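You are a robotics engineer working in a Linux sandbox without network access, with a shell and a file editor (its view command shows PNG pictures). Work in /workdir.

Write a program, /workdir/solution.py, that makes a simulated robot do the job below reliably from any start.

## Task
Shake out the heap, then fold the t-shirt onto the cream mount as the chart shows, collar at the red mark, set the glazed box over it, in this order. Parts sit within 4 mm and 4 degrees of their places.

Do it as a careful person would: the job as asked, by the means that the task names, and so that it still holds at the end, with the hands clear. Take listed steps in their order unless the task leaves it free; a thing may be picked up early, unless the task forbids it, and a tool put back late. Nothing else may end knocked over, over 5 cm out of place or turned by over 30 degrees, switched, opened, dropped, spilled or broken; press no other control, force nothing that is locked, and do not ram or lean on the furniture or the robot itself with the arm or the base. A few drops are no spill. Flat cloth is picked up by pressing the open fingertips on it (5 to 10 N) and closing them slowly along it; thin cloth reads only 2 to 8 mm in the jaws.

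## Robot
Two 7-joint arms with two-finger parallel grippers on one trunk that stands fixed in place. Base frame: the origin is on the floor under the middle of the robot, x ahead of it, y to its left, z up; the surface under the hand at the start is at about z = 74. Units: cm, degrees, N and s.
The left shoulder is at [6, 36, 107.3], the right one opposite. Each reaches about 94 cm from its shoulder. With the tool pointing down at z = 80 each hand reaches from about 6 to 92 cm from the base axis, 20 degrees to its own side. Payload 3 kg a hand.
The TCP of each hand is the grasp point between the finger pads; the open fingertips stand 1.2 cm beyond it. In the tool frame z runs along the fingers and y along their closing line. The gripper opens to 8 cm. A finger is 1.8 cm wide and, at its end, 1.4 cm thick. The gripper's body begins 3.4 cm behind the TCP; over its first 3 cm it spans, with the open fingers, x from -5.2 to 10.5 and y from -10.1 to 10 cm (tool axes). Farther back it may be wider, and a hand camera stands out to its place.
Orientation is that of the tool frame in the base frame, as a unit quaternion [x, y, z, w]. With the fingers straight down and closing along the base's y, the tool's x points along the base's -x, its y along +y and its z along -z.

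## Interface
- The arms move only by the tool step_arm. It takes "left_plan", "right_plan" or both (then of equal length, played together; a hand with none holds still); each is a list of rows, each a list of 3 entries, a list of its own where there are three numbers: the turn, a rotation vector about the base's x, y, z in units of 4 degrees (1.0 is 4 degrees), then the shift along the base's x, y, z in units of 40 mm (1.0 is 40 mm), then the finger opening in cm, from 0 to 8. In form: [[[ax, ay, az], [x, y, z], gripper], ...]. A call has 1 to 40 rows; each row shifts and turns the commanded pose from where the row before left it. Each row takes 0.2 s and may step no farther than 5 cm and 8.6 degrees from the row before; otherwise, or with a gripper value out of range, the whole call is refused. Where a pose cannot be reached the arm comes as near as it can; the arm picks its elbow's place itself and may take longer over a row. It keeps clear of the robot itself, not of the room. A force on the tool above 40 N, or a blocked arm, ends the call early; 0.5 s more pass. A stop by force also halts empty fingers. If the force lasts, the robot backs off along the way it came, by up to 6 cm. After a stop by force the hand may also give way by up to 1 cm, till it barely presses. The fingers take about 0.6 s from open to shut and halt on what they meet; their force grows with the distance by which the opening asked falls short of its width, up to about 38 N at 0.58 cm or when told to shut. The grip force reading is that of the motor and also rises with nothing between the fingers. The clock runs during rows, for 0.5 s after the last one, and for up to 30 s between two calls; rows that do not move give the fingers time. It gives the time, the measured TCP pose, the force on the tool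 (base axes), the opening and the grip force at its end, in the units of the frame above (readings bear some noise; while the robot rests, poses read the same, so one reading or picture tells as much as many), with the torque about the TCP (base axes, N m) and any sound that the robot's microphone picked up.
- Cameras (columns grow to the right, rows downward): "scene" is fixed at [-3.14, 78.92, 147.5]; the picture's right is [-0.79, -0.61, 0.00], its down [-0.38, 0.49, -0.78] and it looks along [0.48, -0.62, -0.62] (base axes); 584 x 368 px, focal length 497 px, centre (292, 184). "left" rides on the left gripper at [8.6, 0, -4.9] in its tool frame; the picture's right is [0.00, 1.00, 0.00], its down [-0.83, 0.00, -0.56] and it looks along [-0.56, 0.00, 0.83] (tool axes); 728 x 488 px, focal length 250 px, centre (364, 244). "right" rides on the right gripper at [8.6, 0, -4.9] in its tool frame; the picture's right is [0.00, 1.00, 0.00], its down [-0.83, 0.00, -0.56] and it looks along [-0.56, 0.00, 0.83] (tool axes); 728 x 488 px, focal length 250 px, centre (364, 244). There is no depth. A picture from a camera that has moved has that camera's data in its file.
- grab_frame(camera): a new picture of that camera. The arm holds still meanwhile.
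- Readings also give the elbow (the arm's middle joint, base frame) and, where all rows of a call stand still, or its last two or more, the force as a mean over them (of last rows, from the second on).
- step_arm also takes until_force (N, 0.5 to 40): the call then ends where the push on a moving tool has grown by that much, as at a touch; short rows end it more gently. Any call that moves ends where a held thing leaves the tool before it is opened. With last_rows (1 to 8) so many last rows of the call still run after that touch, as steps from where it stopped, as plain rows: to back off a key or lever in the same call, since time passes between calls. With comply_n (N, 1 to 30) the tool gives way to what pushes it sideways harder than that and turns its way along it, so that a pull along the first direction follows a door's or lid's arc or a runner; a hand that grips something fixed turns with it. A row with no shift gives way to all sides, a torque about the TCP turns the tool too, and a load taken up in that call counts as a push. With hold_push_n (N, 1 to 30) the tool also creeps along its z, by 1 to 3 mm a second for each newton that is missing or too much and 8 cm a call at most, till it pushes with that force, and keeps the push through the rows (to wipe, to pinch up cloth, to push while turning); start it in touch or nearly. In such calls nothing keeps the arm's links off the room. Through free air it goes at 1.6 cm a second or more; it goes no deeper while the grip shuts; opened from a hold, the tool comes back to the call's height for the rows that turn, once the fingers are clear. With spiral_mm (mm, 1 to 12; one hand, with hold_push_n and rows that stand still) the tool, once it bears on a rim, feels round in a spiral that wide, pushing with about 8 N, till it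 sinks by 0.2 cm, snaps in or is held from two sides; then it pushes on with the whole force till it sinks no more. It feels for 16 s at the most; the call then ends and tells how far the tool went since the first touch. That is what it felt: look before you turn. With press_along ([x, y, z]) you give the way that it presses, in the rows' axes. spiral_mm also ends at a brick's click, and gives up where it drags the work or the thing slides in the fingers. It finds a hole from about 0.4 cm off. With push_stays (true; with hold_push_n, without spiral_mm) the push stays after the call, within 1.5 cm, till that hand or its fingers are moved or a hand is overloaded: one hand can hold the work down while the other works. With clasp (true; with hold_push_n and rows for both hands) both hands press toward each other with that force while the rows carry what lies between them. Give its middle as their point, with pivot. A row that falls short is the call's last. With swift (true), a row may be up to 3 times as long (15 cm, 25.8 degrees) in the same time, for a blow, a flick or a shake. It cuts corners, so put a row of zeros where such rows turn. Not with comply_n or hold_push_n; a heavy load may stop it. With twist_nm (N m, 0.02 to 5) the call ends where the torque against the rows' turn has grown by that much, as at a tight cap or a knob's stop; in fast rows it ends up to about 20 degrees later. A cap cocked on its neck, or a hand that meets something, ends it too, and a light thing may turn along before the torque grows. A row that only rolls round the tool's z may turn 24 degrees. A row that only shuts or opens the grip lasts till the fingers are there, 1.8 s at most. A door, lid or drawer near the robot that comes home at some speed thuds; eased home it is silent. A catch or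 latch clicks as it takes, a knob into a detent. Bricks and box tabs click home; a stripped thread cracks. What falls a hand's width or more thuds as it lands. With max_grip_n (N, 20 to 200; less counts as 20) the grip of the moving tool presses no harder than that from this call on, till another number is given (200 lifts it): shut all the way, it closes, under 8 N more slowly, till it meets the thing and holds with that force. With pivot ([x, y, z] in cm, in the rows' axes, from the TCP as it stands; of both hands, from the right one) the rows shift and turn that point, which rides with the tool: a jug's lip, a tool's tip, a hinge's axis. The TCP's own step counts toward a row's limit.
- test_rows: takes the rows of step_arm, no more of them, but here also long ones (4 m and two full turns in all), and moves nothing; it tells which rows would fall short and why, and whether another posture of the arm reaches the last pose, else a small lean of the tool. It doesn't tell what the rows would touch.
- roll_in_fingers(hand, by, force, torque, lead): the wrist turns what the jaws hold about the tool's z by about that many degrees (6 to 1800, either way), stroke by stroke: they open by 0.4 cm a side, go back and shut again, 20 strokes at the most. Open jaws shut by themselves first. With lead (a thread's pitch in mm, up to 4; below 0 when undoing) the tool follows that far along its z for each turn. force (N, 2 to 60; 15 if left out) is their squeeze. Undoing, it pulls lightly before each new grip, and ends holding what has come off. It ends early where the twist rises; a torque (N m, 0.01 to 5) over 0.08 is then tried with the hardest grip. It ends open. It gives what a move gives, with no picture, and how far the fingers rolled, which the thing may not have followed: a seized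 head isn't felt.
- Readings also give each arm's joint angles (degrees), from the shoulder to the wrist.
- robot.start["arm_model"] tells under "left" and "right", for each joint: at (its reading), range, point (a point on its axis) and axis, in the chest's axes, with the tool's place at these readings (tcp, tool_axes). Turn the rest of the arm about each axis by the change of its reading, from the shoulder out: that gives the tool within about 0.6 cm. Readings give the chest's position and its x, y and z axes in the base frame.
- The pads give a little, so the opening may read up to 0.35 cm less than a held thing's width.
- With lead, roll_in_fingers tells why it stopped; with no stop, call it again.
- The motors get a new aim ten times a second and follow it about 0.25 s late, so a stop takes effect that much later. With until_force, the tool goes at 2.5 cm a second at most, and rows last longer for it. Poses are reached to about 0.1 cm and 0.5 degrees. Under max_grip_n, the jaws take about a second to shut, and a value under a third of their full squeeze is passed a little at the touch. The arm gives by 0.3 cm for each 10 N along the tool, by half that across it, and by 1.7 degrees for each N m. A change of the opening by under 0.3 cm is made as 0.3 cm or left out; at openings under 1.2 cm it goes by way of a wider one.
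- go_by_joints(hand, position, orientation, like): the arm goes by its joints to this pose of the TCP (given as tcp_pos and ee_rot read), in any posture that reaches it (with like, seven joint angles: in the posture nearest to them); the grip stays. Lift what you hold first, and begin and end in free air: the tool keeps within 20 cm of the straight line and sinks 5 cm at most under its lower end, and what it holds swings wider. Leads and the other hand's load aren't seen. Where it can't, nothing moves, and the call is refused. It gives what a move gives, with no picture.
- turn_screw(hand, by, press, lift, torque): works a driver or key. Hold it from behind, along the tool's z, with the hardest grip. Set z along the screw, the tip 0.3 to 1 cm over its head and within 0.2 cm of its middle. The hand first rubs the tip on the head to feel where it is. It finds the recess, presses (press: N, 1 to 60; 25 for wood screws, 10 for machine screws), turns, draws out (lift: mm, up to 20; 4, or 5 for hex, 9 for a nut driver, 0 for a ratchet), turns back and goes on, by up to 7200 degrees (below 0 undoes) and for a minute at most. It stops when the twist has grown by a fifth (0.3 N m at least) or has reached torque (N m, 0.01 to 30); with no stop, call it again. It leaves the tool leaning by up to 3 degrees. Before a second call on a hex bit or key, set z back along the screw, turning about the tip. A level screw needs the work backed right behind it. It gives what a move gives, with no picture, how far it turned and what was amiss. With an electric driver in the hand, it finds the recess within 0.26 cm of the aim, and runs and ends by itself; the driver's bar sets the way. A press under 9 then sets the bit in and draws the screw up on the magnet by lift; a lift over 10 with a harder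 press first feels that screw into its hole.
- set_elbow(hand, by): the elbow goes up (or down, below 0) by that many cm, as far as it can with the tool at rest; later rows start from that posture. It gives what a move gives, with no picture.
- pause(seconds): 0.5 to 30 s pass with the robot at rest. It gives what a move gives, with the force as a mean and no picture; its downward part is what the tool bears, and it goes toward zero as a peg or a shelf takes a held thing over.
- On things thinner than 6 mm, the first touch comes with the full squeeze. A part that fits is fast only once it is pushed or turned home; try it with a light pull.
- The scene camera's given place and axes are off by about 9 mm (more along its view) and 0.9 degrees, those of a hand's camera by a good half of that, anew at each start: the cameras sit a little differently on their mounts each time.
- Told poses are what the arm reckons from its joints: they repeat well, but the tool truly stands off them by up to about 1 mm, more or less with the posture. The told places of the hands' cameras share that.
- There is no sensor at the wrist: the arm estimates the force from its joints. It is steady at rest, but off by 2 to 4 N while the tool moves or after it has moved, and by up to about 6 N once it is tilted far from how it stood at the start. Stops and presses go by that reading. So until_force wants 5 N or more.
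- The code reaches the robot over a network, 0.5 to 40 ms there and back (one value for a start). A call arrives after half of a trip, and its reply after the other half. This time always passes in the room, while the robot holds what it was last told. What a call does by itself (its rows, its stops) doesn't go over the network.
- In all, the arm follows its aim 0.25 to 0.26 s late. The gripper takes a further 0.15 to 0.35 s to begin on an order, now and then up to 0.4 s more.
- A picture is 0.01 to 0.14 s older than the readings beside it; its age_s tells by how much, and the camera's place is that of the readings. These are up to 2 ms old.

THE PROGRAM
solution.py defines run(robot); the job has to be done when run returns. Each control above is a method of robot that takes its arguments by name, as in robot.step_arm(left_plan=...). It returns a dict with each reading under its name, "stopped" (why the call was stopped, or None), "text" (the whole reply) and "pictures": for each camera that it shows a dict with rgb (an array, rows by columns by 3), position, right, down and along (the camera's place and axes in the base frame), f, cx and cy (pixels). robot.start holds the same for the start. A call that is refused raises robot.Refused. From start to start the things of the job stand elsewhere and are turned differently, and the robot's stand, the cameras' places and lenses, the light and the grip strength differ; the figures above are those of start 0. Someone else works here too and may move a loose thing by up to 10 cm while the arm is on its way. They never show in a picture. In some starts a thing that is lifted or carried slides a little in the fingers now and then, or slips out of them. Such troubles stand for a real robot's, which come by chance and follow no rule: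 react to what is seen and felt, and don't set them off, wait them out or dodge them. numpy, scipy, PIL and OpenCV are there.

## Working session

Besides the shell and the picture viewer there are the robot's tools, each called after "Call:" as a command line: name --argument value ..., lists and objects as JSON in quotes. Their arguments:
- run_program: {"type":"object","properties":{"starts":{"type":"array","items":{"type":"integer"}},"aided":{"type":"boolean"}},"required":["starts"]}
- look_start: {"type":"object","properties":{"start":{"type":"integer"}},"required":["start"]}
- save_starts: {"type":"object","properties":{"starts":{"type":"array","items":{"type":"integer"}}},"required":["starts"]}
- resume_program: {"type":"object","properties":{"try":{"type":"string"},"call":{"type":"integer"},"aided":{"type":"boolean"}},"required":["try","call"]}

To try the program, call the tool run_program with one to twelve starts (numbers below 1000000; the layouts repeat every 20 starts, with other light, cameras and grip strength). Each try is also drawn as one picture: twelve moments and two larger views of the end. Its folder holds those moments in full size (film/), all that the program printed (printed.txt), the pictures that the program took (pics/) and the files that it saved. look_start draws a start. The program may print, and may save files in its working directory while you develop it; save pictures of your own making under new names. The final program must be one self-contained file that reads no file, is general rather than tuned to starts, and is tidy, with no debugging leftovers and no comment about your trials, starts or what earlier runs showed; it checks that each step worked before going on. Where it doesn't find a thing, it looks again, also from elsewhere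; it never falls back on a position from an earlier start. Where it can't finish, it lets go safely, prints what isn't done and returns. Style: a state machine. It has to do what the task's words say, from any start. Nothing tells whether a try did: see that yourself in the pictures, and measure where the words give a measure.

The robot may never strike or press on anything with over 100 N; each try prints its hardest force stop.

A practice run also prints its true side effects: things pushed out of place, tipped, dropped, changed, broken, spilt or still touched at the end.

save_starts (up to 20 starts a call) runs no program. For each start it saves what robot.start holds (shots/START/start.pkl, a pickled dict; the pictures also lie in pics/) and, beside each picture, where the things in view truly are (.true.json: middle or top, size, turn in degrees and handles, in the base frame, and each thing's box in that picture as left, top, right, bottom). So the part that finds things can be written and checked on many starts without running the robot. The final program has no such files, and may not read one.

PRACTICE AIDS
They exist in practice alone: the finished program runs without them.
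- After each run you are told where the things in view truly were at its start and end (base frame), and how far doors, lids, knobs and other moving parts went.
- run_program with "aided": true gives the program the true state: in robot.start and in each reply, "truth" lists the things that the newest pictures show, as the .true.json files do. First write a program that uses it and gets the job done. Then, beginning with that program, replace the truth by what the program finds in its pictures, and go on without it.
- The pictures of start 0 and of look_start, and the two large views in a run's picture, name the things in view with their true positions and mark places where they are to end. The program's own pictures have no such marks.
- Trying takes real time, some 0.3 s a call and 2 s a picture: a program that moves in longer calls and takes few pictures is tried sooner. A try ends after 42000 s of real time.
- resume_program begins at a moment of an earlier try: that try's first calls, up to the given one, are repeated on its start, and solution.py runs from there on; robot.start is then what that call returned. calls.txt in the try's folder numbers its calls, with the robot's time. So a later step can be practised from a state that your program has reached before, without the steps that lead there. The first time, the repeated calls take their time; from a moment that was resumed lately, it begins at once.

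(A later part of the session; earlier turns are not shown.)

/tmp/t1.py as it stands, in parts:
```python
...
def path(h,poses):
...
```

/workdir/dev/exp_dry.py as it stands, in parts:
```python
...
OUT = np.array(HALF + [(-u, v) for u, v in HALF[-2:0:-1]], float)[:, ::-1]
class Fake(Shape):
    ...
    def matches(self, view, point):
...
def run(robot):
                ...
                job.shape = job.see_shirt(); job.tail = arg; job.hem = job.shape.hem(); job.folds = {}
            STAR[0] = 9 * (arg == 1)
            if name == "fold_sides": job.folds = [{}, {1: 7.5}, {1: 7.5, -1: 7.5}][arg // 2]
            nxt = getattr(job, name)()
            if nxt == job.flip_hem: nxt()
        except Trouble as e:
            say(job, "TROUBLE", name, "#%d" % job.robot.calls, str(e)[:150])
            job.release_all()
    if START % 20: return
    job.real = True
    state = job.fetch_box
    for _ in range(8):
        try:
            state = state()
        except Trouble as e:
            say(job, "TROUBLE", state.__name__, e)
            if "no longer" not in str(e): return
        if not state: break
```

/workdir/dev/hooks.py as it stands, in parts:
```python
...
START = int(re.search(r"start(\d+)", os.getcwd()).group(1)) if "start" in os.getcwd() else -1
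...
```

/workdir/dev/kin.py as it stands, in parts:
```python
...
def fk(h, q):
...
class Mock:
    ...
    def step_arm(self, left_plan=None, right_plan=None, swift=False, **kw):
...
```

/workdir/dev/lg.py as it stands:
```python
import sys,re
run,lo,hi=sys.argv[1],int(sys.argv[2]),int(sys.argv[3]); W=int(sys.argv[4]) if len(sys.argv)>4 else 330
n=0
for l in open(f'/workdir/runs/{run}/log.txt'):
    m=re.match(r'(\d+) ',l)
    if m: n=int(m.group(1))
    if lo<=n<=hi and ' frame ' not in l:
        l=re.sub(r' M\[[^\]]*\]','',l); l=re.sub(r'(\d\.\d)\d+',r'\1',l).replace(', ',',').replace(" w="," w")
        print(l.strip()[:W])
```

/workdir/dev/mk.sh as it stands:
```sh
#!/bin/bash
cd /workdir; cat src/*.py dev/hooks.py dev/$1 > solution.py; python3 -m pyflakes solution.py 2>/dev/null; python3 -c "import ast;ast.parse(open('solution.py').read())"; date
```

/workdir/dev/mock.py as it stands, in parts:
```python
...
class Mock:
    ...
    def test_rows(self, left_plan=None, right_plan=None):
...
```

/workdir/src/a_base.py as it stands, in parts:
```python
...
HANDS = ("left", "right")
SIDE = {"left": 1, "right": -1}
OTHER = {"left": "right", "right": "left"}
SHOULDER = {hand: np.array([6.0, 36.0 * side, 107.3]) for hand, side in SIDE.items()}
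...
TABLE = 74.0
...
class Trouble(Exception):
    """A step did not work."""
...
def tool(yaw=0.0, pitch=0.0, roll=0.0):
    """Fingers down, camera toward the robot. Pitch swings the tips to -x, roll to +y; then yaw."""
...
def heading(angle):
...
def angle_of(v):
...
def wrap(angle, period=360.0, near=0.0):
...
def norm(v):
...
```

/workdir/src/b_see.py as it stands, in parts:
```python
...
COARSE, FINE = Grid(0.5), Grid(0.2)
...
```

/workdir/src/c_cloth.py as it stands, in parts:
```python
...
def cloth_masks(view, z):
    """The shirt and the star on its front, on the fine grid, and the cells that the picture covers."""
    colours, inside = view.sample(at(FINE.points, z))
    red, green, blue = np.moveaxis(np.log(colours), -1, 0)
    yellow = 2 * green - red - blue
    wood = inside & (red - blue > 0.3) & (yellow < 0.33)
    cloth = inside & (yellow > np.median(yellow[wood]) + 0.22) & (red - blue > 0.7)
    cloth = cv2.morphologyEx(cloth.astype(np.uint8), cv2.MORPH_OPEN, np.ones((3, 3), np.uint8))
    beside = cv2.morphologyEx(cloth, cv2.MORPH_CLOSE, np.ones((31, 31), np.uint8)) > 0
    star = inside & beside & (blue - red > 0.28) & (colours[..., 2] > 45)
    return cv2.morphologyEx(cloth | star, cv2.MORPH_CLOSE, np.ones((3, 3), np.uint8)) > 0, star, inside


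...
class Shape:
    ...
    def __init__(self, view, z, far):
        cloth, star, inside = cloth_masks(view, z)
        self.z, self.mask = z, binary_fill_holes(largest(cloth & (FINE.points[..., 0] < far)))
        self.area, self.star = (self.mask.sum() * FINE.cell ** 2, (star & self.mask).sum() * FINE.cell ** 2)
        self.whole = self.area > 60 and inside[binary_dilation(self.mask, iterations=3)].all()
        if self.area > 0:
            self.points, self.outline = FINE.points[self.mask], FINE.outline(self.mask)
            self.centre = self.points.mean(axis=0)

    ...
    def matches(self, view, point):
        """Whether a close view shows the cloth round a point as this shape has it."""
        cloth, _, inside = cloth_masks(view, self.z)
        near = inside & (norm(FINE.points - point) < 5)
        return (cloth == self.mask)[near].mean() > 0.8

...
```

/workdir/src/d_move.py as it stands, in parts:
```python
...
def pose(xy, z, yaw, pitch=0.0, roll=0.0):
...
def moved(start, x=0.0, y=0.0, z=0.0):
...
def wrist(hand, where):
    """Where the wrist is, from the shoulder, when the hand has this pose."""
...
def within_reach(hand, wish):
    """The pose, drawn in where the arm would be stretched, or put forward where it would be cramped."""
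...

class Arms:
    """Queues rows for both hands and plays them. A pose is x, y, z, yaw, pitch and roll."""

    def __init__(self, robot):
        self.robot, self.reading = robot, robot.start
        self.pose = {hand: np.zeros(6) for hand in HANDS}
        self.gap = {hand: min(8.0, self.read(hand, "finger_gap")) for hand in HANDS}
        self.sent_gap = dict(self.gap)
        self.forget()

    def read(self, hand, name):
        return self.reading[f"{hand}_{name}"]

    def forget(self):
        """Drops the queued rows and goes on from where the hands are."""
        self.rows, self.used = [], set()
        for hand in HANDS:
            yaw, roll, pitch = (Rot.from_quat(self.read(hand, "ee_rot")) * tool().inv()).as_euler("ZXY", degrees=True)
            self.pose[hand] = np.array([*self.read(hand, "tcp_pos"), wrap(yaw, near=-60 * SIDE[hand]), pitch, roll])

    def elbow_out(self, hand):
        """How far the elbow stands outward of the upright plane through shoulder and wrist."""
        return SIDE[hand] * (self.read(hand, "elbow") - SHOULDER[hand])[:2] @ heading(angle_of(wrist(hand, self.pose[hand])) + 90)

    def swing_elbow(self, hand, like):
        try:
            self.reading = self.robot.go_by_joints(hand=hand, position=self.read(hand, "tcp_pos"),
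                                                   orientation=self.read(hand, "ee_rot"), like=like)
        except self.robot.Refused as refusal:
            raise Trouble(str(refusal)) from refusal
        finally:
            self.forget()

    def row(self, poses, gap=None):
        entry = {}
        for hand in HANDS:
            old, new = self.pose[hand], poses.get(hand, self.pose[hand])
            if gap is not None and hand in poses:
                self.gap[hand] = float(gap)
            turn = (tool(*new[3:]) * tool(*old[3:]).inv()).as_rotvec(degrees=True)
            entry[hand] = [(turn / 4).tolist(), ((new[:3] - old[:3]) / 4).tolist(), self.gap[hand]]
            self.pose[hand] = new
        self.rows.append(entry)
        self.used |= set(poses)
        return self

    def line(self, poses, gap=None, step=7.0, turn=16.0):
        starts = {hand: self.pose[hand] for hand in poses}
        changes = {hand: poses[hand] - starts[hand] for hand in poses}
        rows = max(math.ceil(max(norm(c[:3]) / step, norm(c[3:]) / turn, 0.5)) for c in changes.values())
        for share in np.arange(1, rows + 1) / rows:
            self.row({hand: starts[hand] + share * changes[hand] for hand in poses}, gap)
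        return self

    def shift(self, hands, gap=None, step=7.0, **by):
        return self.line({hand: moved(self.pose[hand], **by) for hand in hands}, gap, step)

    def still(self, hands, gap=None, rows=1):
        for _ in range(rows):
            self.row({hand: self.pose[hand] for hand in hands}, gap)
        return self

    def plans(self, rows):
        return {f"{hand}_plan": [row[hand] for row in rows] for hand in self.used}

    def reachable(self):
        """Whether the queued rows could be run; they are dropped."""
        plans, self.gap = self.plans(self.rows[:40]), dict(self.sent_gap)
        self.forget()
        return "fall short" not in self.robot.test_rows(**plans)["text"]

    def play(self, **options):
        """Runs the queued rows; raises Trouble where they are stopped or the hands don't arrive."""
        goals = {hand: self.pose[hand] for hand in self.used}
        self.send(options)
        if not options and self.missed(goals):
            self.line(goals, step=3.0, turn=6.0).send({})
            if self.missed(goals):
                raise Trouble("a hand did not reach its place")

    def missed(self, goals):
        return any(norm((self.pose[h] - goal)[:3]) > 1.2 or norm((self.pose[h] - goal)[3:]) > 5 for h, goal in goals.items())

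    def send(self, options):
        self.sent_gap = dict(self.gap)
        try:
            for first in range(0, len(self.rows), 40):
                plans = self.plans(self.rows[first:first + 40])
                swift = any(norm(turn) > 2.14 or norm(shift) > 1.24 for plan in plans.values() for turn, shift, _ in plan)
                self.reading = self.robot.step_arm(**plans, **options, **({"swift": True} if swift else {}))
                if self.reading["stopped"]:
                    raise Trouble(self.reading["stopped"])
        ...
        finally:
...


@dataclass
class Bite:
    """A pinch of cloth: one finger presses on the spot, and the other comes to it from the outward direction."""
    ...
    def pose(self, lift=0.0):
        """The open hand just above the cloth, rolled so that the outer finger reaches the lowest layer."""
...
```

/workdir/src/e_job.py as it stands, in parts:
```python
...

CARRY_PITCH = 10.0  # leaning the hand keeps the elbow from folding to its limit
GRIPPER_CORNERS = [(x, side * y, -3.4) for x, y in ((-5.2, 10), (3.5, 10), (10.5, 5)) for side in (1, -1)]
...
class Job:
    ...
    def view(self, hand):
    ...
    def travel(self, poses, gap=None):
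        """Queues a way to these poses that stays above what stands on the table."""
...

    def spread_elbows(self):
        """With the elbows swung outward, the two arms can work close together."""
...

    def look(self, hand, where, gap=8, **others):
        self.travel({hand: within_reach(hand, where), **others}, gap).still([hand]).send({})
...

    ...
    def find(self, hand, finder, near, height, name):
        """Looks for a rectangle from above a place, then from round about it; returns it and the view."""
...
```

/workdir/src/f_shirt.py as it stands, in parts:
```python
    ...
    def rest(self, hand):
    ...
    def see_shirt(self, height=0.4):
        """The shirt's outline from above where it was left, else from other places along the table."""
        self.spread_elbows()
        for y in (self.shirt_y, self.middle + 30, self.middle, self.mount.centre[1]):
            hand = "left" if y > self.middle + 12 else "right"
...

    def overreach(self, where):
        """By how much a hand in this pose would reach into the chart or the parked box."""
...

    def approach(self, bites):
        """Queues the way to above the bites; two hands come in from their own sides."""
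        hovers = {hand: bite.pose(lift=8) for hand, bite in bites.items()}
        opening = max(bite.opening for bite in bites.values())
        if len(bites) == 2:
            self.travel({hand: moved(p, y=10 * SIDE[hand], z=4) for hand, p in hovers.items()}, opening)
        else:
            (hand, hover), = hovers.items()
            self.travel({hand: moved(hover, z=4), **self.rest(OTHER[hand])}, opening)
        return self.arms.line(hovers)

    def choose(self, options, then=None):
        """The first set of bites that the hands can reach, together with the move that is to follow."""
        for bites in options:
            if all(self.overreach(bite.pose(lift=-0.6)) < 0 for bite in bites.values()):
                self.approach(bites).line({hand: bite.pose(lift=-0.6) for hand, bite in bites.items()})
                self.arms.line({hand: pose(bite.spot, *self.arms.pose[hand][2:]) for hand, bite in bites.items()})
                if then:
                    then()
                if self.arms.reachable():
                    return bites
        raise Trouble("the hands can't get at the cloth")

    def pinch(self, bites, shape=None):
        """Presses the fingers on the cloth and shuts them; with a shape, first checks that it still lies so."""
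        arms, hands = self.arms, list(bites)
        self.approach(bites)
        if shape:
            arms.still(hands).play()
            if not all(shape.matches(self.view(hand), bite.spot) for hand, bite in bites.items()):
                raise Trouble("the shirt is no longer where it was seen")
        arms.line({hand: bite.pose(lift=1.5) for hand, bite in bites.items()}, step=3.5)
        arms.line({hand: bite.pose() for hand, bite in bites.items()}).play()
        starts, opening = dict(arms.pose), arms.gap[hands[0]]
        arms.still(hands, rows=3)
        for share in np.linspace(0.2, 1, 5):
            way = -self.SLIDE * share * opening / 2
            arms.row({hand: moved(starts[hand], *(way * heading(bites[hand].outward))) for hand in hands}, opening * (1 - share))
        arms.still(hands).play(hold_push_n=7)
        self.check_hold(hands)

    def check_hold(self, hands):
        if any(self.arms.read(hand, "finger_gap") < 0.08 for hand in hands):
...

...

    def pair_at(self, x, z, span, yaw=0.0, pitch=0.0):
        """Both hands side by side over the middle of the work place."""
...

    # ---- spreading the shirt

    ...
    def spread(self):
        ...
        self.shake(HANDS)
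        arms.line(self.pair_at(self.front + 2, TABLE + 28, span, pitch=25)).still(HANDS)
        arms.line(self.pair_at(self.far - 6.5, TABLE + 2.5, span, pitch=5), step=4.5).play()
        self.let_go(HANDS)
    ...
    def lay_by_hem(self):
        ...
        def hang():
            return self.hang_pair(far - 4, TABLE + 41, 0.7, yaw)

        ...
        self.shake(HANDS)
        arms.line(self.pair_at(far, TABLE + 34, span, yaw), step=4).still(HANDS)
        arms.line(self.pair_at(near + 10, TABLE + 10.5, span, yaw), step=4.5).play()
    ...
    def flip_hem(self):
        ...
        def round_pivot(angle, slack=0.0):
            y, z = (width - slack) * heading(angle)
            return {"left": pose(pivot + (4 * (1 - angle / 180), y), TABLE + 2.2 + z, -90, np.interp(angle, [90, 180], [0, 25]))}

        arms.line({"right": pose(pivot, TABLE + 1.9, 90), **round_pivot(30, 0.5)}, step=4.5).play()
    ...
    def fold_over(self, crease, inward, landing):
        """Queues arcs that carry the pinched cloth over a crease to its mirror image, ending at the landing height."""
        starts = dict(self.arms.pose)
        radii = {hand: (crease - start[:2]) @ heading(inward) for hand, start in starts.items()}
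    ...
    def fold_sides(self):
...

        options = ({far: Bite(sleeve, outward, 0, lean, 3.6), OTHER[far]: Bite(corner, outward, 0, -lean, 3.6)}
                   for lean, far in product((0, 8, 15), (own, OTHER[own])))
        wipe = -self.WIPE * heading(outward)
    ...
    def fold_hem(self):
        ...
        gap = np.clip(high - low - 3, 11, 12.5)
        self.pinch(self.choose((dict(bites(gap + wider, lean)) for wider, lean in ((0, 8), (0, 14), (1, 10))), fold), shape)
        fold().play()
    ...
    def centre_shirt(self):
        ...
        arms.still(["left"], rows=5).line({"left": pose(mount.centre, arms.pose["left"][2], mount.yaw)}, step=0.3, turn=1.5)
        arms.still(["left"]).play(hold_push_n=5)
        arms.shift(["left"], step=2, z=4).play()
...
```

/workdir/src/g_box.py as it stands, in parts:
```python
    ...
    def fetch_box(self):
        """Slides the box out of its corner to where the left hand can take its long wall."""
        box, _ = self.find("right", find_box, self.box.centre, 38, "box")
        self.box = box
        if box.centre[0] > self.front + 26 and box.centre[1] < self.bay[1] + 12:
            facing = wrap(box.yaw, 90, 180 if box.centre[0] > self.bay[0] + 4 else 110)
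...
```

```bash
cd /workdir; python3 dev/lg.py 013_start80 41 66 300 | sed -E 's/ F\[[^]]*\] g[^ ]*//g; s/ w[0-9]+//' | cut -c1-190; grep -l "stopped" runs/006*/printed.txt runs/006*/log.txt 2>/dev/null; head -c 1500 runs/013_start80/calls.txt | tail -c 600
```

```text
41 t=69.5 n=0 ['hand','position','orientation','like'] r [54.0,-41.9,110.9] J[-109,38,114,125,-34,76,20] E18
42 t=71.9 n=8 ['swift'] l [44.9,44.0,104.0] J[-126,48,121,145,-43,71,22] E22 | r [44.1,0.0,104.2] J[-79,-19,112,110,29,84,22] E-8
43 test every row is in reach
44 t=75.5 n=11 ['swift'] l [40.0,7.9,75.9] J[-96,-31,145,141,59,22,-4] E-12 | r [45.0,-44.0,104.0] J[-123,52,119,145,-46,74,25] E24
45 t=77.8 n=9 ['hold_push_n'] l [39.9,5.7,75.2] J[-95,-34,146,138,59,23,-1] E-13
46 t=82.1 n=16 ['swift'] l [40.0,21.9,118.8] J[-85,46,133,124,-32,106,-3] E20
47 t=85.0 n=12 ['swift'] l [39.8,-18.0,76.5] J[15,58,48,101,-57,49,0] E16
48 t=87.1 n=6 [] l [39.9,-18.0,88.5] J[7,48,59,104,-49,58,-4] E16
STATE spread
49 t=90.3 n=11 ['swift'] l [45.0,44.0,103.9] J[-124,51,120,145,-45,73,24] E23 | r [44.0,0.0,104.2] J[-78,-20,111,110,29,85,22] E-8
50 test every row is in reach
51 t=93.5 n=10 ['swift'] l [39.9,15.8,75.9] J[-25,31,41,148,-68,20,79] E15 | r [39.5,-18.7,76.0] J[-17,25,30,152,-62,12,73] E11
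52 t=95.8 n=9 ['hold_push_n'] l [39.9,13.8,75.2] J[-21,33,40,146,-69,21,82] E15 | r [39.5,-16.5,75.2] J[-13,27,29,149,-63,13,76] E11 ['stops so far: 1,the hardest at 40 N','stopped in row 9 
53 t=98.5 n=7 ['swift'] l [39.9,20.0,88.0] J[-84,26,99,158,-45,35,56] E14 | r [39.6,-20.0,88.0] J[-92,18,109,160,-33,29,48] E10 ['stops so far: 1,the hardest at 40 N']
STATE spread
54 t=100.2 n=6 ['swift'] l [44.8,44.0,103.9] J[-123,53,119,145,-47,74,26] E24 | r [44.1,0.0,104.2] J[-27,22,73,111,-6,78,49] E10 ['stops so far: 1,the hardest at 40 N']
55 test every row is in reach
56 t=103.0 n=11 ['swift'] l [32.6,8.2,75.9] J[-32,49,61,148,-88,42,15] E24 | r [51.2,-16.3,76.0] J[-19,36,35,133,-50,24,57] E12 ['stops so far: 1,the hardest at 40 N']
57 t=105.3 n=9 ['hold_push_n'] l [34.8,8.3,75.2] J[-31,50,59,145,-87,42,12] E24 | r [51.2,-14.1,75.2] J[-15,38,34,131,-50,25,60] E13 ['stops so far: 1,the hardest at 40 N']
58 t=109.0 n=14 ['swift'] l [39.0,14.4,110.8] J[-84,43,126,134,-26,83,59] E19 | r [38.8,-14.4,110.7] J[-25,-36,47,134,28,84,8] E-15 ['stops so far: 1,the hardest at 40 N']
59 t=112.6 n=13 ['swift'] l [52.3,14.5,76.4] J[-26,43,46,126,-51,37,58] E16 | r [52.3,-14.4,76.4] J[-16,37,36,128,-39,32,51] E12 ['stops so far: 1,the hardest at 40 N']
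60 t=115.0 n=7 [] l [52.2,24.5,88.4] J[-58,25,70,137,-34,44,37] E13 | r [52.2,-24.4,88.4] J[-44,15,56,138,-18,40,26] E7 ['stops so far: 1,the hardest at 40 N']
STATE spread
61 t=116.5 n=5 ['swift'] l [54.0,42.0,111.0] J[-112,35,116,125,-32,74,18] E16 | r [54.1,-41.9,111.1] J[-56,-18,45,126,14,67,-18] E-7 ['stops so far: 1,the hardest at 40 N']
62 t=119.6 n=0 ['hand','position','orientation','like'] r [54.1,-41.9,111.1] J[-109,38,114,124,-35,76,20] E18 ['stops so far: 1,the hardest at 40 N']
63 t=121.9 n=8 ['swift'] l [44.9,43.9,104.0] J[-128,47,122,146,-41,70,21] E21 | r [44.1,0.1,104.1] J[-79,-19,112,110,28,84,22] E-8 ['stops so far: 1,the hardest at 40 N']
64 test every row is in reach
65 t=124.8 n=11 ['swift'] l [51.3,16.3,75.9] J[-26,40,42,132,-58,29,62] E15 | r [32.6,-8.4,75.9] J[-8,29,40,149,-71,20,8] E14 ['stops so far: 1,the hardest at 40 N']
66 t=127.2 n=9 ['hold_push_n'] l [51.2,14.2,75.2] J[-22,42,41,130,-58,30,65] E15 | r [34.8,-8.4,75.4] J[-8,31,39,146,-71,21,6] E14 ['stops so far: 1,the hardest at 40 N']
runs/006_start0/printed.txt
runs/006_start11/printed.txt
runs/006_start12/printed.txt
runs/006_start16/printed.txt
runs/006_start4/printed.txt
runs/006_start8/printed.txt
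runs/006_start9/printed.txt
.0 s step_arm
48 87.1 s step_arm
49 90.3 s step_arm
50 90.3 s test_rows
51 93.5 s step_arm
52 95.8 s step_arm
53 98.5 s step_arm
54 100.2 s step_arm
55 100.2 s test_rows
56 103.0 s step_arm
57 105.3 s step_arm
58 109.0 s step_arm
59 112.6 s step_arm
60 115.0 s step_arm
61 116.5 s step_arm
62 119.6 s go_by_joints
63 121.9 s step_arm
64 122.0 s test_rows
65 124.8 s step_arm
66 127.2 s step_arm
67 130.9 s step_arm
68 134.9 s step_arm
69 137.9 s step_arm
70 139.8 s step_arm
71 142.3 s go_by_joints
72 145.3 s step_arm
73 145.3 s test_rows
74 148.8 s step_arm
75 151.1 s step_arm
76 154.8 s step_arm
```

```bash
cd /workdir; grep -h "stopped" runs/006*/printed.txt | cut -c1-260 | head -20; grep -h -o "stopped in row.*" runs/013_start80/log.txt runs/013_start68/log.txt runs/012_start73/log.txt | cut -c1-400; grep -h "hold_push" runs/013_start*/log.txt | grep -o "F\[[^]]*\]" | awk -F'[ ,\\]]+' '{printf "%s ", $3} END{print ""}'; grep -n "hold_push" dev/exp1.py dev/base.py | head
```

```text
   stopped: stopped in row 8 (left hand): the force on the tool passed its limit at 54 N (the readings are from after the stop); the commanded pose is now the measured one
   stopped: stopped in row 8 (right hand): the force on the tool passed its limit at 40 N (the readings are from after the stop); the commanded pose is now the measured one
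   stopped: stopped in row 30 (left hand): the held thing left the tool; the commanded pose is now the measured one
   stopped: stopped in row 29 (left hand): the held thing left the tool; the commanded pose is now the measured one
   stopped: stopped in row 5 (left hand): the force on the tool passed its limit at 49 N (the readings are from after the stop) (hand on the other arm); the commanded pose is now the measured one
   stopped: stopped in row 2 (left hand): the force on the tool passed its limit at 52 N (the readings are from after the stop) (hand on the other arm); the commanded pose is now the measured one
   stopped: stopped in row 8 (left hand): the held thing left the tool; the commanded pose is now the measured one
   stopped: stopped in row 5 (left hand): the arm was blocked (arm near the other arm); the commanded pose is now the measured one
stopped in row 9 (left hand): the force on the tool passed its limit at 40 N (the readings are from after the stop); the commanded pose is now the measured one']
stopped in row 8 (left hand): the force on the tool passed its limit at 40 N (the readings are from after the stop); the commanded pose is now the measured one']
stopped in row 7 (left hand): the force on the tool passed its limit at 57 N (the readings are from after the stop); the commanded pose is now the measured one']
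stopped in row 8 (left hand): the arm was blocked (arm near the other arm); the commanded pose is now the measured one']
8.4 6.1 5.2 2.6 0.5 2.1 0.2 4.5 0.8 6.0 1.3 3.8 1.1 6.9 6.0 5.2 1.0 0.4 2.8 1.6 0.4 1.5 1.2 1.8 0.9 5.2 0.6 2.1 -0.7 2.1 3.5 1.6 1.3 2.3 2.7 0.8 7.5 4.1 -0.6 5.9 4.6 6.3 6.9 6.0 7.3 5.0 1.7 4.1 6.6 6.1 0.7 3.9 -0.7 1.5 5.5 7.2 5.8 7.0 5.6 2.8 5.5 6.3 4.7 8.6 5.8 2.5 0.3 1.5 1.7 0.9 1.9 4.4 1.3 5.0 1.9 4.2 2.0 7.1 0.9 2.2 2.8 1.4 3.8 6.4 8.0 2.7 1.2 0.3 5.8 0.7 6.1 0.5 3.7 1.2 6.8 2.8 4.3 4.5 5.8 4.7 -1.1 7.2 -0.1 0.2 5.2 9.0 6.5 0.9 4.4 4.9 9.1 6.4 4.9 4.9 5.3 7.0 -0.9 -0.6 -1.9 7.2 5.9 0.5 6.5 6.9 1.1 2.1 2.1 -0.3 0.4 0.3 3.2 0.7 5.2 0.5 3.2 5.5 0.6 2.0 1.9 3.7 2.2 6.2 2.3 5.9 2.0 2.6 2.7 9.0 3.1 6.0 1.3 5.0 2.0 2.9 2.5 
dev/exp1.py:99:            A.play(hold_push_n=7)
dev/exp1.py:105:                A.to({h: (None, None, None)}, rows=3).to({h: (None, None, 0)}, rows=5, ramp=True).wait(1).play(hold_push_n=7)
dev/base.py:91:        if not self.state["stopped"] and "hold_push_n" not in options:
dev/base.py:96:        self.sync(bool(self.state["stopped"]) or "hold_push_n" in options)
```

```bash
cd /workdir; grep -B4 -A2 "stopped in row 8 (.*passed its limit" runs/006*/printed.txt | cut -c1-250; sed -n 85,118p dev/exp1.py; grep -h -B2 -A2 "held thing left" runs/006*/printed.txt | cut -c1-220
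```

```text
runs/006_start0/printed.txt-   [2535] corners [[37.8, -12.2, 75.4], [51.7, 5.0, 74.2], [37.8, 24.8, 76.0], [52.9, 9.0, 74.5]] neck [38.0, 23.2, 76.4] open 0.45 top 77.6
runs/006_start0/printed.txt-t=58.2 above | r [50.37, 9.15, 76.06] F [-0.8, 0.8, 0.0] gap 5.00 grip 0
runs/006_start0/printed.txt-t=62.2 pinched B | r [50.52, 9.09, 75.61] F [-0.7, -0.9, 7.9] gap 0.34 grip 38
runs/006_start0/printed.txt-   [2959] corners [[40.3, -12.1, 75.3], [52.0, 7.2, 74.1], [37.8, 24.8, 76.0], [52.8, 9.0, 74.9]] neck [38.0, 23.2, 76.4] open 0.42 top 77.6
runs/006_start0/printed.txt:   stopped: stopped in row 8 (left hand): the force on the tool passed its limit at 54 N (the readings are from after the stop); the commanded pose is now the measured one
--
runs/006_start11/printed.txt-   OFF right 4.97 0.2 [48.5  2.  78.2] [72.9, 29.8, -30.4, 121.5, 25.5, 35.5, -30.6] 
runs/006_start11/printed.txt-t=78.1 shaken | l [30.48, 25.31, 79.19] F [0.7, -1.8, 1.2] gap 0.24 grip 34 | r [48.49, 1.99, 83.22] F [-0.7, 0.1, 0.3] gap 0.21 grip 34
runs/006_start11/printed.txt-   [3226] corners [[43.1, 7.9, 81.8], [35.4, -4.3, 74.8], [49.2, 1.0, 80.9], [33.1, 25.3, 78.0]] neck [42.9, 18.2, 74.3] open 0.48 top 83.2
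runs/006_start11/printed.txt-   drop 4.909999999999997
runs/006_start11/printed.txt:   stopped: stopped in row 8 (right hand): the force on the tool passed its limit at 40 N (the readings are from after the stop); the commanded pose is now the measured one
        """spots: hand -> (tip, outward angle, variant)"""
        A = self.A
        goal = {}
        for h, (tip, out, v) in spots.items():
            turn, width, inset = VARIANTS[v]
            p = np.asarray(tip, float) - inset * heading(out)
            goal[h] = (p, tool(wrap(out + 90 + turn, 180, YAW0[h] if near is None else near[h])), width)
        A.to({h: ((p[0], p[1], 84), q, w) for h, (p, q, w) in goal.items()})
        A.to({h: ((p[0], p[1], 77.5), q, w) for h, (p, q, w) in goal.items()}, step=3.5)
        A.to({h: ((p[0], p[1], 76.1), q, w) for h, (p, q, w) in goal.items()}, step=1.5).play()
        A.rd("above", *goal)
        for h in goal: self.robot.grab_frame(camera=h)
        A.to({h: (None, None, None) for h in goal}, rows=3).to({h: (None, None, 0) for h in goal}, rows=5, ramp=True).wait(1)
        try:
            A.play(hold_push_n=7)
        except self.robot.Refused as e:
            print("refused", e)
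            for h, (p, q, w) in goal.items():
                A.gap[h] = w
            for h in goal:
                A.to({h: (None, None, None)}, rows=3).to({h: (None, None, 0)}, rows=5, ramp=True).wait(1).play(hold_push_n=7)
        A.rd("pinched " + "".join(v for _, _, v in spots.values()), *goal)
        self.snap(*goal)
        return all(A.state[h + "_finger_gap"] > 0.05 for h in goal)

    def shake(self, hands):
        A = self.A
        for d in (5, -10, 10, -5):
            A.row({h: (A.pos[h] + [0, 0, d], None, None) for h in hands})
        A.wait(1)

    def look_pose(self, h, y):
        return (np.array([self.m[0] - 4, y, 98]), tool(-90 if h == "left" else 90), 6)

t=30.6 tilted | l [47.85, 13.59, 87.38] F [0.2, 1.0, -0.1] gap 1.18 grip 19
{'name': 'glazed box', 'centre': [47.9, 4.9, 80.7], 'size': [21.8, 24.8, 7.0], 'yaw': 90.0, 'tilt': 18, 'foot_top_z': [74.0, 87.4]}
   stopped: stopped in row 30 (left hand): the held thing left the tool; the commanded pose is now the measured one
--
t=35.0 tilted | l [42.89, 24.59, 86.1] F [1.6, 1.4, -3.3] gap 1.19 grip 24
{'name': 'glazed box', 'centre': [42.8, 15.5, 80.0], 'size': [21.8, 24.8, 7.0], 'yaw': 90.0, 'tilt': 14, 'foot_top_z': [74.0, 86.1]}
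   stopped: stopped in row 29 (left hand): the held thing left the tool; the commanded pose is now the measured one
--
t=83.5 pinched E | r [60.36, 6.06, 75.48] F [0.6, -1.0, 6.0] gap 0.55 grip 3
   [3516] corners [[38.7, -5.1, 74.9], [38.3, -2.1, 74.7], [38.8, 25.3, 79.5], [62.2, 5.8, 76.5]] neck [49.5, 20.8, 74.5] open 0.48 top 80.4
   stopped: stopped in row 8 (left hand): the held thing left the tool; the commanded pose is now the measured one
```

```bash
cd /workdir; python3 - <<'E'
p='src/d_move.py'; s=open(p).read()
old=s[s.index('class Arms:'):s.index('@dataclass\nclass Bite')]
new='''class Arms:
    """Queues rows for both hands and plays them. A pose is x, y, z, yaw, pitch and roll."""

    def __init__(self, robot):
        self.robot, self.reading = robot, robot.start
        self.sent_gap = {hand: min(8.0, self.read(hand, "finger_gap")) for hand in HANDS}
        self.forget()

    def read(self, hand, name):
        return self.reading[f"{hand}_{name}"]

    def measured(self, hand):
        yaw, roll, pitch = (Rot.from_quat(self.read(hand, "ee_rot")) * tool().inv()).as_euler("ZXY", degrees=True)
        return np.array([*self.read(hand, "tcp_pos"), wrap(yaw, near=-60 * SIDE[hand]), pitch, roll])

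    def elbow_out(self, hand):
        """How far the elbow stands outward of the upright plane through shoulder and wrist."""
        across = heading(angle_of(wrist(hand, self.measured(hand))) + 90 * SIDE[hand])
        return (self.read(hand, "elbow") - SHOULDER[hand])[:2] @ across

    def forget(self):
        """Drops the queued rows and goes on from where the hands are."""
        self.pose, self.gap = {hand: self.measured(hand) for hand in HANDS}, dict(self.sent_gap)
        self.rows, self.used = [(self.pose, self.gap)], set()

    def row(self, poses, gap=None):
        self.pose = {**self.pose, **poses}
        self.gap = {hand: float(gap) if gap is not None and hand in poses else self.gap[hand] for hand in HANDS}
        self.rows.append((self.pose, self.gap))
        self.used |= set(poses)
        return self

    def line(self, poses, gap=None, step=7.0, turn=16.0):
        starts = self.pose
        changes = {hand: poses[hand] - starts[hand] for hand in poses}
        rows = max(math.ceil(max(norm(c[:3]) / step, norm(c[3:]) / turn, 0.5)) for c in changes.values())
        for share in np.arange(1, rows + 1) / rows:
            self.row({hand: starts[hand] + share * changes[hand] for hand in poses}, gap)
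        return self

    def shift(self, hands, gap=None, step=7.0, **by):
        return self.line({hand: moved(self.pose[hand], **by) for hand in hands}, gap, step)

    def still(self, hands, gap=None, rows=1):
        for _ in range(rows):
            self.row({hand: self.pose[hand] for hand in hands}, gap)
        return self

    def plans(self, rows):
        """The steps from each of these rows to the next, in the units of step_arm."""
        def step(old, new):
            turn = (tool(*new[3:]) * tool(*old[3:]).inv()).as_rotvec(degrees=True)
            return (turn / 4).tolist(), ((new[:3] - old[:3]) / 4).tolist()

        return {f"{hand}_plan": [[*step(old[hand], new[hand]), gap[hand]] for (old, _), (new, gap) in zip(rows, rows[1:])]
                for hand in self.used}

    def reachable(self):
        """Whether the queued rows could be run; they are dropped."""
        picks = np.linspace(0, len(self.rows) - 1, min(len(self.rows), 41)).round().astype(int)
        plans = self.plans([self.rows[pick] for pick in picks])
        self.forget()
        return "fall short" not in self.robot.test_rows(**plans)["text"]

    def play(self, **options):
        """Runs the queued rows; raises Trouble where they are stopped or the hands don't arrive."""
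        goals = {hand: self.pose[hand] for hand in self.used}
        self.send(**options)
        if self.missed(goals):
            self.line(goals, step=3.0, turn=6.0).send()
            if self.missed(goals):
                raise Trouble("a hand did not reach its place")

    def missed(self, goals):
        return any(norm((self.pose[h] - goal)[:3]) > 1.2 or norm((self.pose[h] - goal)[3:]) > 5 for h, goal in goals.items())

    def send(self, **options):
        """Runs the queued rows; raises Trouble where they are stopped."""
        self.sent_gap = self.gap
        for plans in [self.plans(self.rows[first:first + 41]) for first in range(0, len(self.rows) - 1, 40)]:
            swift = any(norm(turn) > 2.14 or norm(shift) > 1.24 for plan in plans.values() for turn, shift, _ in plan)
            self.call(self.robot.step_arm, **plans, **options, **({"swift": True} if swift else {}))

    def take_posture(self, hand, where, like):
        self.call(self.robot.go_by_joints, hand=hand, position=where[:3].tolist(),
                  orientation=tool(*where[3:]).as_quat().tolist(), like=like)

    def call(self, control, **arguments):
        try:
            self.reading = control(**arguments)
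        except self.robot.Refused as refusal:
            raise Trouble(str(refusal)) from refusal
        finally:
            self.forget()
        if self.reading["stopped"]:
            raise Trouble(self.reading["stopped"])


'''
s=s.replace(old,new); open(p,'w').write(s)

import re
for p in ('src/e_job.py','src/h_run.py','src/f_shirt.py','src/g_box.py'):
    s=open(p).read(); s=s.replace('.send({})','.send()'); open(p,'w').write(s)

p='src/e_job.py'; s=open(p).read()
old=s[s.index('    def spread_elbows('):s.index('    def look(self')]
new='''    def untwist(self):
        """Takes an arm that has wound itself up back to its plain posture, high above the table."""
        arms, high = self.arms, {hand: pose((54, 42 * side), TABLE + 37, 0) for hand, side in SIDE.items()}
        wound = [hand for hand in HANDS if np.abs(arms.read(hand, "joint angles")[2:5:2]).max() > 75 or arms.elbow_out(hand) < -8]
        if wound:
            self.travel(high).send()
        for hand in wound:
            arms.take_posture(hand, high[hand], ELBOW_UP)

    def spread_elbows(self):
        """Brings both hands over the work place with the elbows swung outward, so that they can work close together."""
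        ready = self.pair_at(self.front + 23, TABLE + 13, 32)
        self.travel(ready).play()
        for hand in HANDS:
            if self.arms.elbow_out(hand) < self.OUT:
                self.arms.take_posture(hand, ready[hand], self.LIKE)

'''
s=s.replace(old,new)
s=s.replace('''CARRY_PITCH = 10.0''','''ELBOW_UP = [-7, -12, 0, 125, 0, 67, -7]
CARRY_PITCH = 10.0''')
open(p,'w').write(s)

p='src/c_cloth.py'; s=open(p).read()
s=s.replace('''    """The shirt and the star on its front, on the fine grid, and the cells that the picture covers."""''','''    """The shirt, the star on its front and the bare wood, on the fine grid, and the cells that the picture covers."""''')
s=s.replace('''np.ones((3, 3), np.uint8)) > 0, star, inside''','''np.ones((3, 3), np.uint8)) > 0, star, wood, inside''')
s=s.replace("cloth, star, inside = cloth_masks(view, z)","cloth, star, _, inside = cloth_masks(view, z)")
s=s.replace('''        cloth, _, inside = cloth_masks(view, self.z)
        near = inside & (norm(FINE.points - point) < 5)
        return (cloth == self.mask)[near].mean() > 0.8''','''        cloth, _, wood, _ = cloth_masks(view, self.z)
        near = (cloth | wood) & (norm(FINE.points - point) < 5)
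        return (cloth != self.mask)[near].sum() <= 0.2 * near.sum()''')
open(p,'w').write(s)

p='src/f_shirt.py'; s=open(p).read()
s=s.replace('''        self.spread_elbows()
        for y in (self.shirt_y''','''        for y in (self.shirt_y''')
old=s[s.index('    def approach('):s.index('    def check_hold(')]
new='''    def approach(self, bites):
        """Queues the way to above the bites; two hands come in from their own sides."""
        arms, hovers = self.arms, {hand: bite.pose(lift=6) for hand, bite in bites.items()}
        opening = max(bite.opening for bite in bites.values())
        if len(bites) == 1:
            (hand, hover), = hovers.items()
            return self.travel({hand: moved(hover, z=6), **self.rest(OTHER[hand])}, opening).line(hovers)
        apart = max(0.0, 13 - (hovers["left"] - hovers["right"])[1] / 2)
        arms.line({hand: within_reach(hand, moved(p, y=apart * SIDE[hand], z=2)) for hand, p in hovers.items()}, opening, 4.9, 8.5)
        return arms.line(hovers, step=4, turn=8)

    def choose(self, options, then=None):
        """The first set of bites that the hands can reach, together with the move that is to follow."""
        options = [bites for bites in options if all(self.overreach(bite.pose(lift=-0.6)) < 0 for bite in bites.values())]
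        self.untwist()
        if any(len(bites) == 2 for bites in options):
            self.spread_elbows()
        for bites in options:
            self.approach(bites).line({hand: bite.pose(lift=-0.6) for hand, bite in bites.items()})
            self.arms.line({hand: pose(bite.spot, *self.arms.pose[hand][2:]) for hand, bite in bites.items()})
            if then:
                then()
            if self.arms.reachable():
                return bites
        raise Trouble("the hands can't get at the cloth")

    def pinch(self, bites, shape=None):
        """Presses the fingers on the cloth and shuts them slowly; with a shape, first checks that it still lies so."""
        arms, hands = self.arms, list(bites)
        self.approach(bites)
        if shape:
            arms.still(hands).play()
            if not all(shape.matches(self.view(hand), bite.spot) for hand, bite in bites.items()):
                raise Trouble("the shirt is no longer where it was seen")
        arms.line({hand: bite.pose(lift=1.5) for hand, bite in bites.items()}, step=3.5)
        arms.line({hand: bite.pose() for hand, bite in bites.items()}).play()
        starts, opening = arms.pose, arms.gap[hands[0]]
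        arms.still(hands, rows=4)
        for share in np.arange(1, 10) / 8:
            way = -self.SLIDE * (share - 1 / 8) * opening / 2
            poses = {hand: moved(starts[hand], *(way * heading(bites[hand].outward))) for hand in hands}
            arms.row(poses, opening * max(0.0, 1 - share))
        try:
            arms.send(hold_push_n=7)
        except Trouble:  # a stop by force halts the fingers
            arms.still(hands, gap=0).send()
        self.check_hold(hands)

'''
s=s.replace(old,new)
old=s[s.index('    def pair_at('):s.index('    # ---- spreading the shirt')]
new='''    def pair_at(self, x, z, span, yaw=0.0, lean=0.0):
        """Both hands side by side over the middle of the work place; lean takes the wrists away from the robot."""
        pitch, roll = lean * heading(yaw)
        return {hand: pose((x, self.middle + side * span / 2), z, -side * yaw, pitch, -side * roll) for hand, side in SIDE.items()}

    def hang_pair(self, x, z, stretch, yaw, lean):
        """Queues the way up to where the cloth hangs between the hands; returns the distance between them."""
        arms = self.arms
        span = norm((arms.pose["left"] - arms.pose["right"])[:2]) + stretch
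        arms.shift(HANDS, step=3.5, x=max(0.0, 31 - min(p[0] for p in arms.pose.values())), z=6)
        arms.line(self.pair_at(x, z, span, yaw, lean))
        return span

'''
s=s.replace(old,new)
s=s.replace("span, pitch=25)","span, lean=25)").replace("span, pitch=5)","span, lean=5)")
s=s.replace("self.hang_pair(far - 4, TABLE + 41, 0.7, yaw)","self.hang_pair(far - 2, TABLE + 39, 0.7, yaw, 20)")
s=s.replace("self.pair_at(far, TABLE + 34, span, yaw), step=4)","self.pair_at(far, TABLE + 34, span, yaw, 15), step=4)")
s=s.replace("""TABLE + 2.2 + z, -90, np.interp(angle, [90, 180], [0, 25]))}""","""TABLE + 2.2 + z, -90,
                                 np.interp(angle, [90, 180], [0, 25]), np.interp(angle, [45, 120], [-20, 0]))}""")
s=s.replace('''{far: Bite(sleeve, outward, 0, lean, 3.6), OTHER[far]: Bite(corner, outward, 0, -lean, 3.6)}
                   for lean, far in product((0, 8, 15), (own, OTHER[own])))''','''{far: Bite(sleeve, outward, 0, lean, 3.6), OTHER[far]: Bite(corner, outward, 0, opening=3.6)}
                   for far, lean in product((own, OTHER[own]), (12, 19, 5)))''')
s=s.replace("((0, 8), (0, 14), (1, 10))","((0, 8), (0.7, 5), (0, 13), (1.2, 9))")
s=s.replace("arms.still([\"left\"]).play(hold_push_n=5)","arms.still([\"left\"]).send(hold_push_n=5)")
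s=s.replace("starts = dict(self.arms.pose)","starts = self.arms.pose")
open(p,'w').write(s)

p='src/g_box.py'; s=open(p).read()
s=s.replace('''        box, _ = self.find("right", find_box, self.box.centre, 38, "box")
        self.box = box
''','''        self.untwist()
        box = self.box = self.find("right", find_box, self.box.centre, 38, "box")[0]
''')
open(p,'w').write(s)

p='dev/exp_dry.py'; s=open(p).read()
s=s.replace("        self.spread_elbows()\n","")
s=re.sub(r"    LIKE = .*\n    OUT = .*\n","    LIKE = [[-42, 33, 56, 140, -50, 42, 60], [-42, 45, 64, 138, -62, 52, 68]][START // 20 % 2]\n    OUT = [13, 18][START // 20 % 2]\n",s)
s=s.replace("    if START % 20: return\n","    if START % 20 != 7: return\n")
open(p,'w').write(s)
E
cat > /tmp/a.py <<'E'
import sys; sys.path.insert(0,'/workdir/dev')
from kin import *
from scipy.optimize import least_squares
R0=Rot.from_quat([0,1,0,0]).as_matrix()
def off(h,q):
    x,R,pts,_=fk(h,q); s=np.array([6,36 if h=='left' else -36]); d=x[:2]-R[:2,2]*20.7-s; d/=np.linalg.norm(d); e=pts[3][:2]-s
    return (d[0]*e[1]-d[1]*e[0])*(1 if h=='left' else -1)
h='left'
for x in (46,56):
    q=np.array([20,20,0,140,0,20,20.])
    for o in (0,6,12,17,22):
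        def f(q):
            p,R,pts,_=fk(h,q); return np.r_[p-(x,16,87),20*Rot.from_matrix(R0@R.T).as_rotvec(),off(h,q)-o]
        q=least_squares(f,q).x
        if o==0: q0=q
        dev=max(np.linalg.norm(fk(h,q0+t*(q-q0))[0]-(x,16,87)) for t in np.linspace(0,1,11))
        print(h,x,o,q.round(),fk(h,q)[2][3].round(),round(dev,1),(fk(h,(q0+q)/2)[0]-(x,16,87)).round(1))
E
python3 /tmp/a.py
```

```text
left 46 0 [ 27.   5.   0. 148.  -0.  27.  27.] [ 16.  31. 138.] 0.0 [0. 0. 0.]
left 46 6 [-38.  11.  61. 147. -21.  29.  42.] [ 18.  36. 137.] 1.6 [-0.6  0.4 -1.5]
left 46 12 [-51.  22.  73. 145. -39.  34.  54.] [ 21.  42. 136.] 4.7 [-2.1  1.  -4.1]
left 46 17 [-56.  32.  78. 144. -51.  41.  62.] [ 23.  47. 133.] 7.7 [-4.   1.4 -6.5]
left 46 22 [-59.  43.  81. 142. -62.  50.  69.] [ 25.  51. 129.] 11.5 [-6.8  1.7 -9.1]
left 56 0 [ 22.  17.   0. 130.  -0.  33.  22.] [ 22.  30. 135.] 0.0 [-0.  0.  0.]
left 56 6 [-12.  20.  33. 129. -19.  35.  35.] [ 24.  35. 135.] 0.9 [-0.4  0.1 -0.8]
left 56 12 [-33.  29.  54. 128. -37.  40.  47.] [ 26.  41. 133.] 3.5 [-1.6  0.2 -3.1]
left 56 17 [-43.  38.  65. 126. -50.  47.  55.] [ 28.  46. 130.] 6.8 [-3.5  0.1 -5.8]
left 56 22 [-49.  51.  73. 125. -62.  57.  62.] [ 29.  50. 125.] 11.2 [-6.6 -0.2 -9.1]
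```

```bash
cd /workdir; sed -i 's/ready = self.pair_at(self.front + 23, TABLE + 13, 32)/ready = self.pair_at(self.front + 27, TABLE + 14, 32)/' src/e_job.py; sed -i 's/LIKE = \[\[-42.*/LIKE = [[-50, 35, 72, 136, -50, 44, 59], [-55, 46, 77, 135, -62, 53, 66]][START \/\/ 20 % 2]/' dev/exp_dry.py; grep -n "def \|^class" dev/mock.py | head -40; dev/mk.sh exp_dry.py
```

```text
11:def inside(poly, p): return cv2.pointPolygonTest(poly, (float(p[0]), float(p[1])), True)
13:class Cloth:
14:    def __init__(self):
29:    def colour(self, E):
36:    def step(self, dt, frames, floor):
50:    def pinch(self, h, p, R, width):
57:class Mock:
59:    def __init__(self, s, out=None, flat=None):
76:    def floor(self, x):
79:    def truth(self):
84:    def state(self, text=''):
90:    def warn(self, kind, *a):
92:    def body(self, h, p, r):
95:    def problems(self, P, R):
105:    def check(self):
118:    def parse(self, plans, swift):
125:    def test_rows(self, left_plan=None, right_plan=None):
132:    def advance(self, seconds, P0=None, R0=None):
139:    def step_arm(self, left_plan=None, right_plan=None, swift=False, hold_push_n=None, **kw):
161:    def pause(self, seconds):
163:    def grab_frame(self, camera):
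173:    def render(self, pic):
175:        def poly(P, col):
209:def play(s, flat=None):
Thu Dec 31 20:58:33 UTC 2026
```

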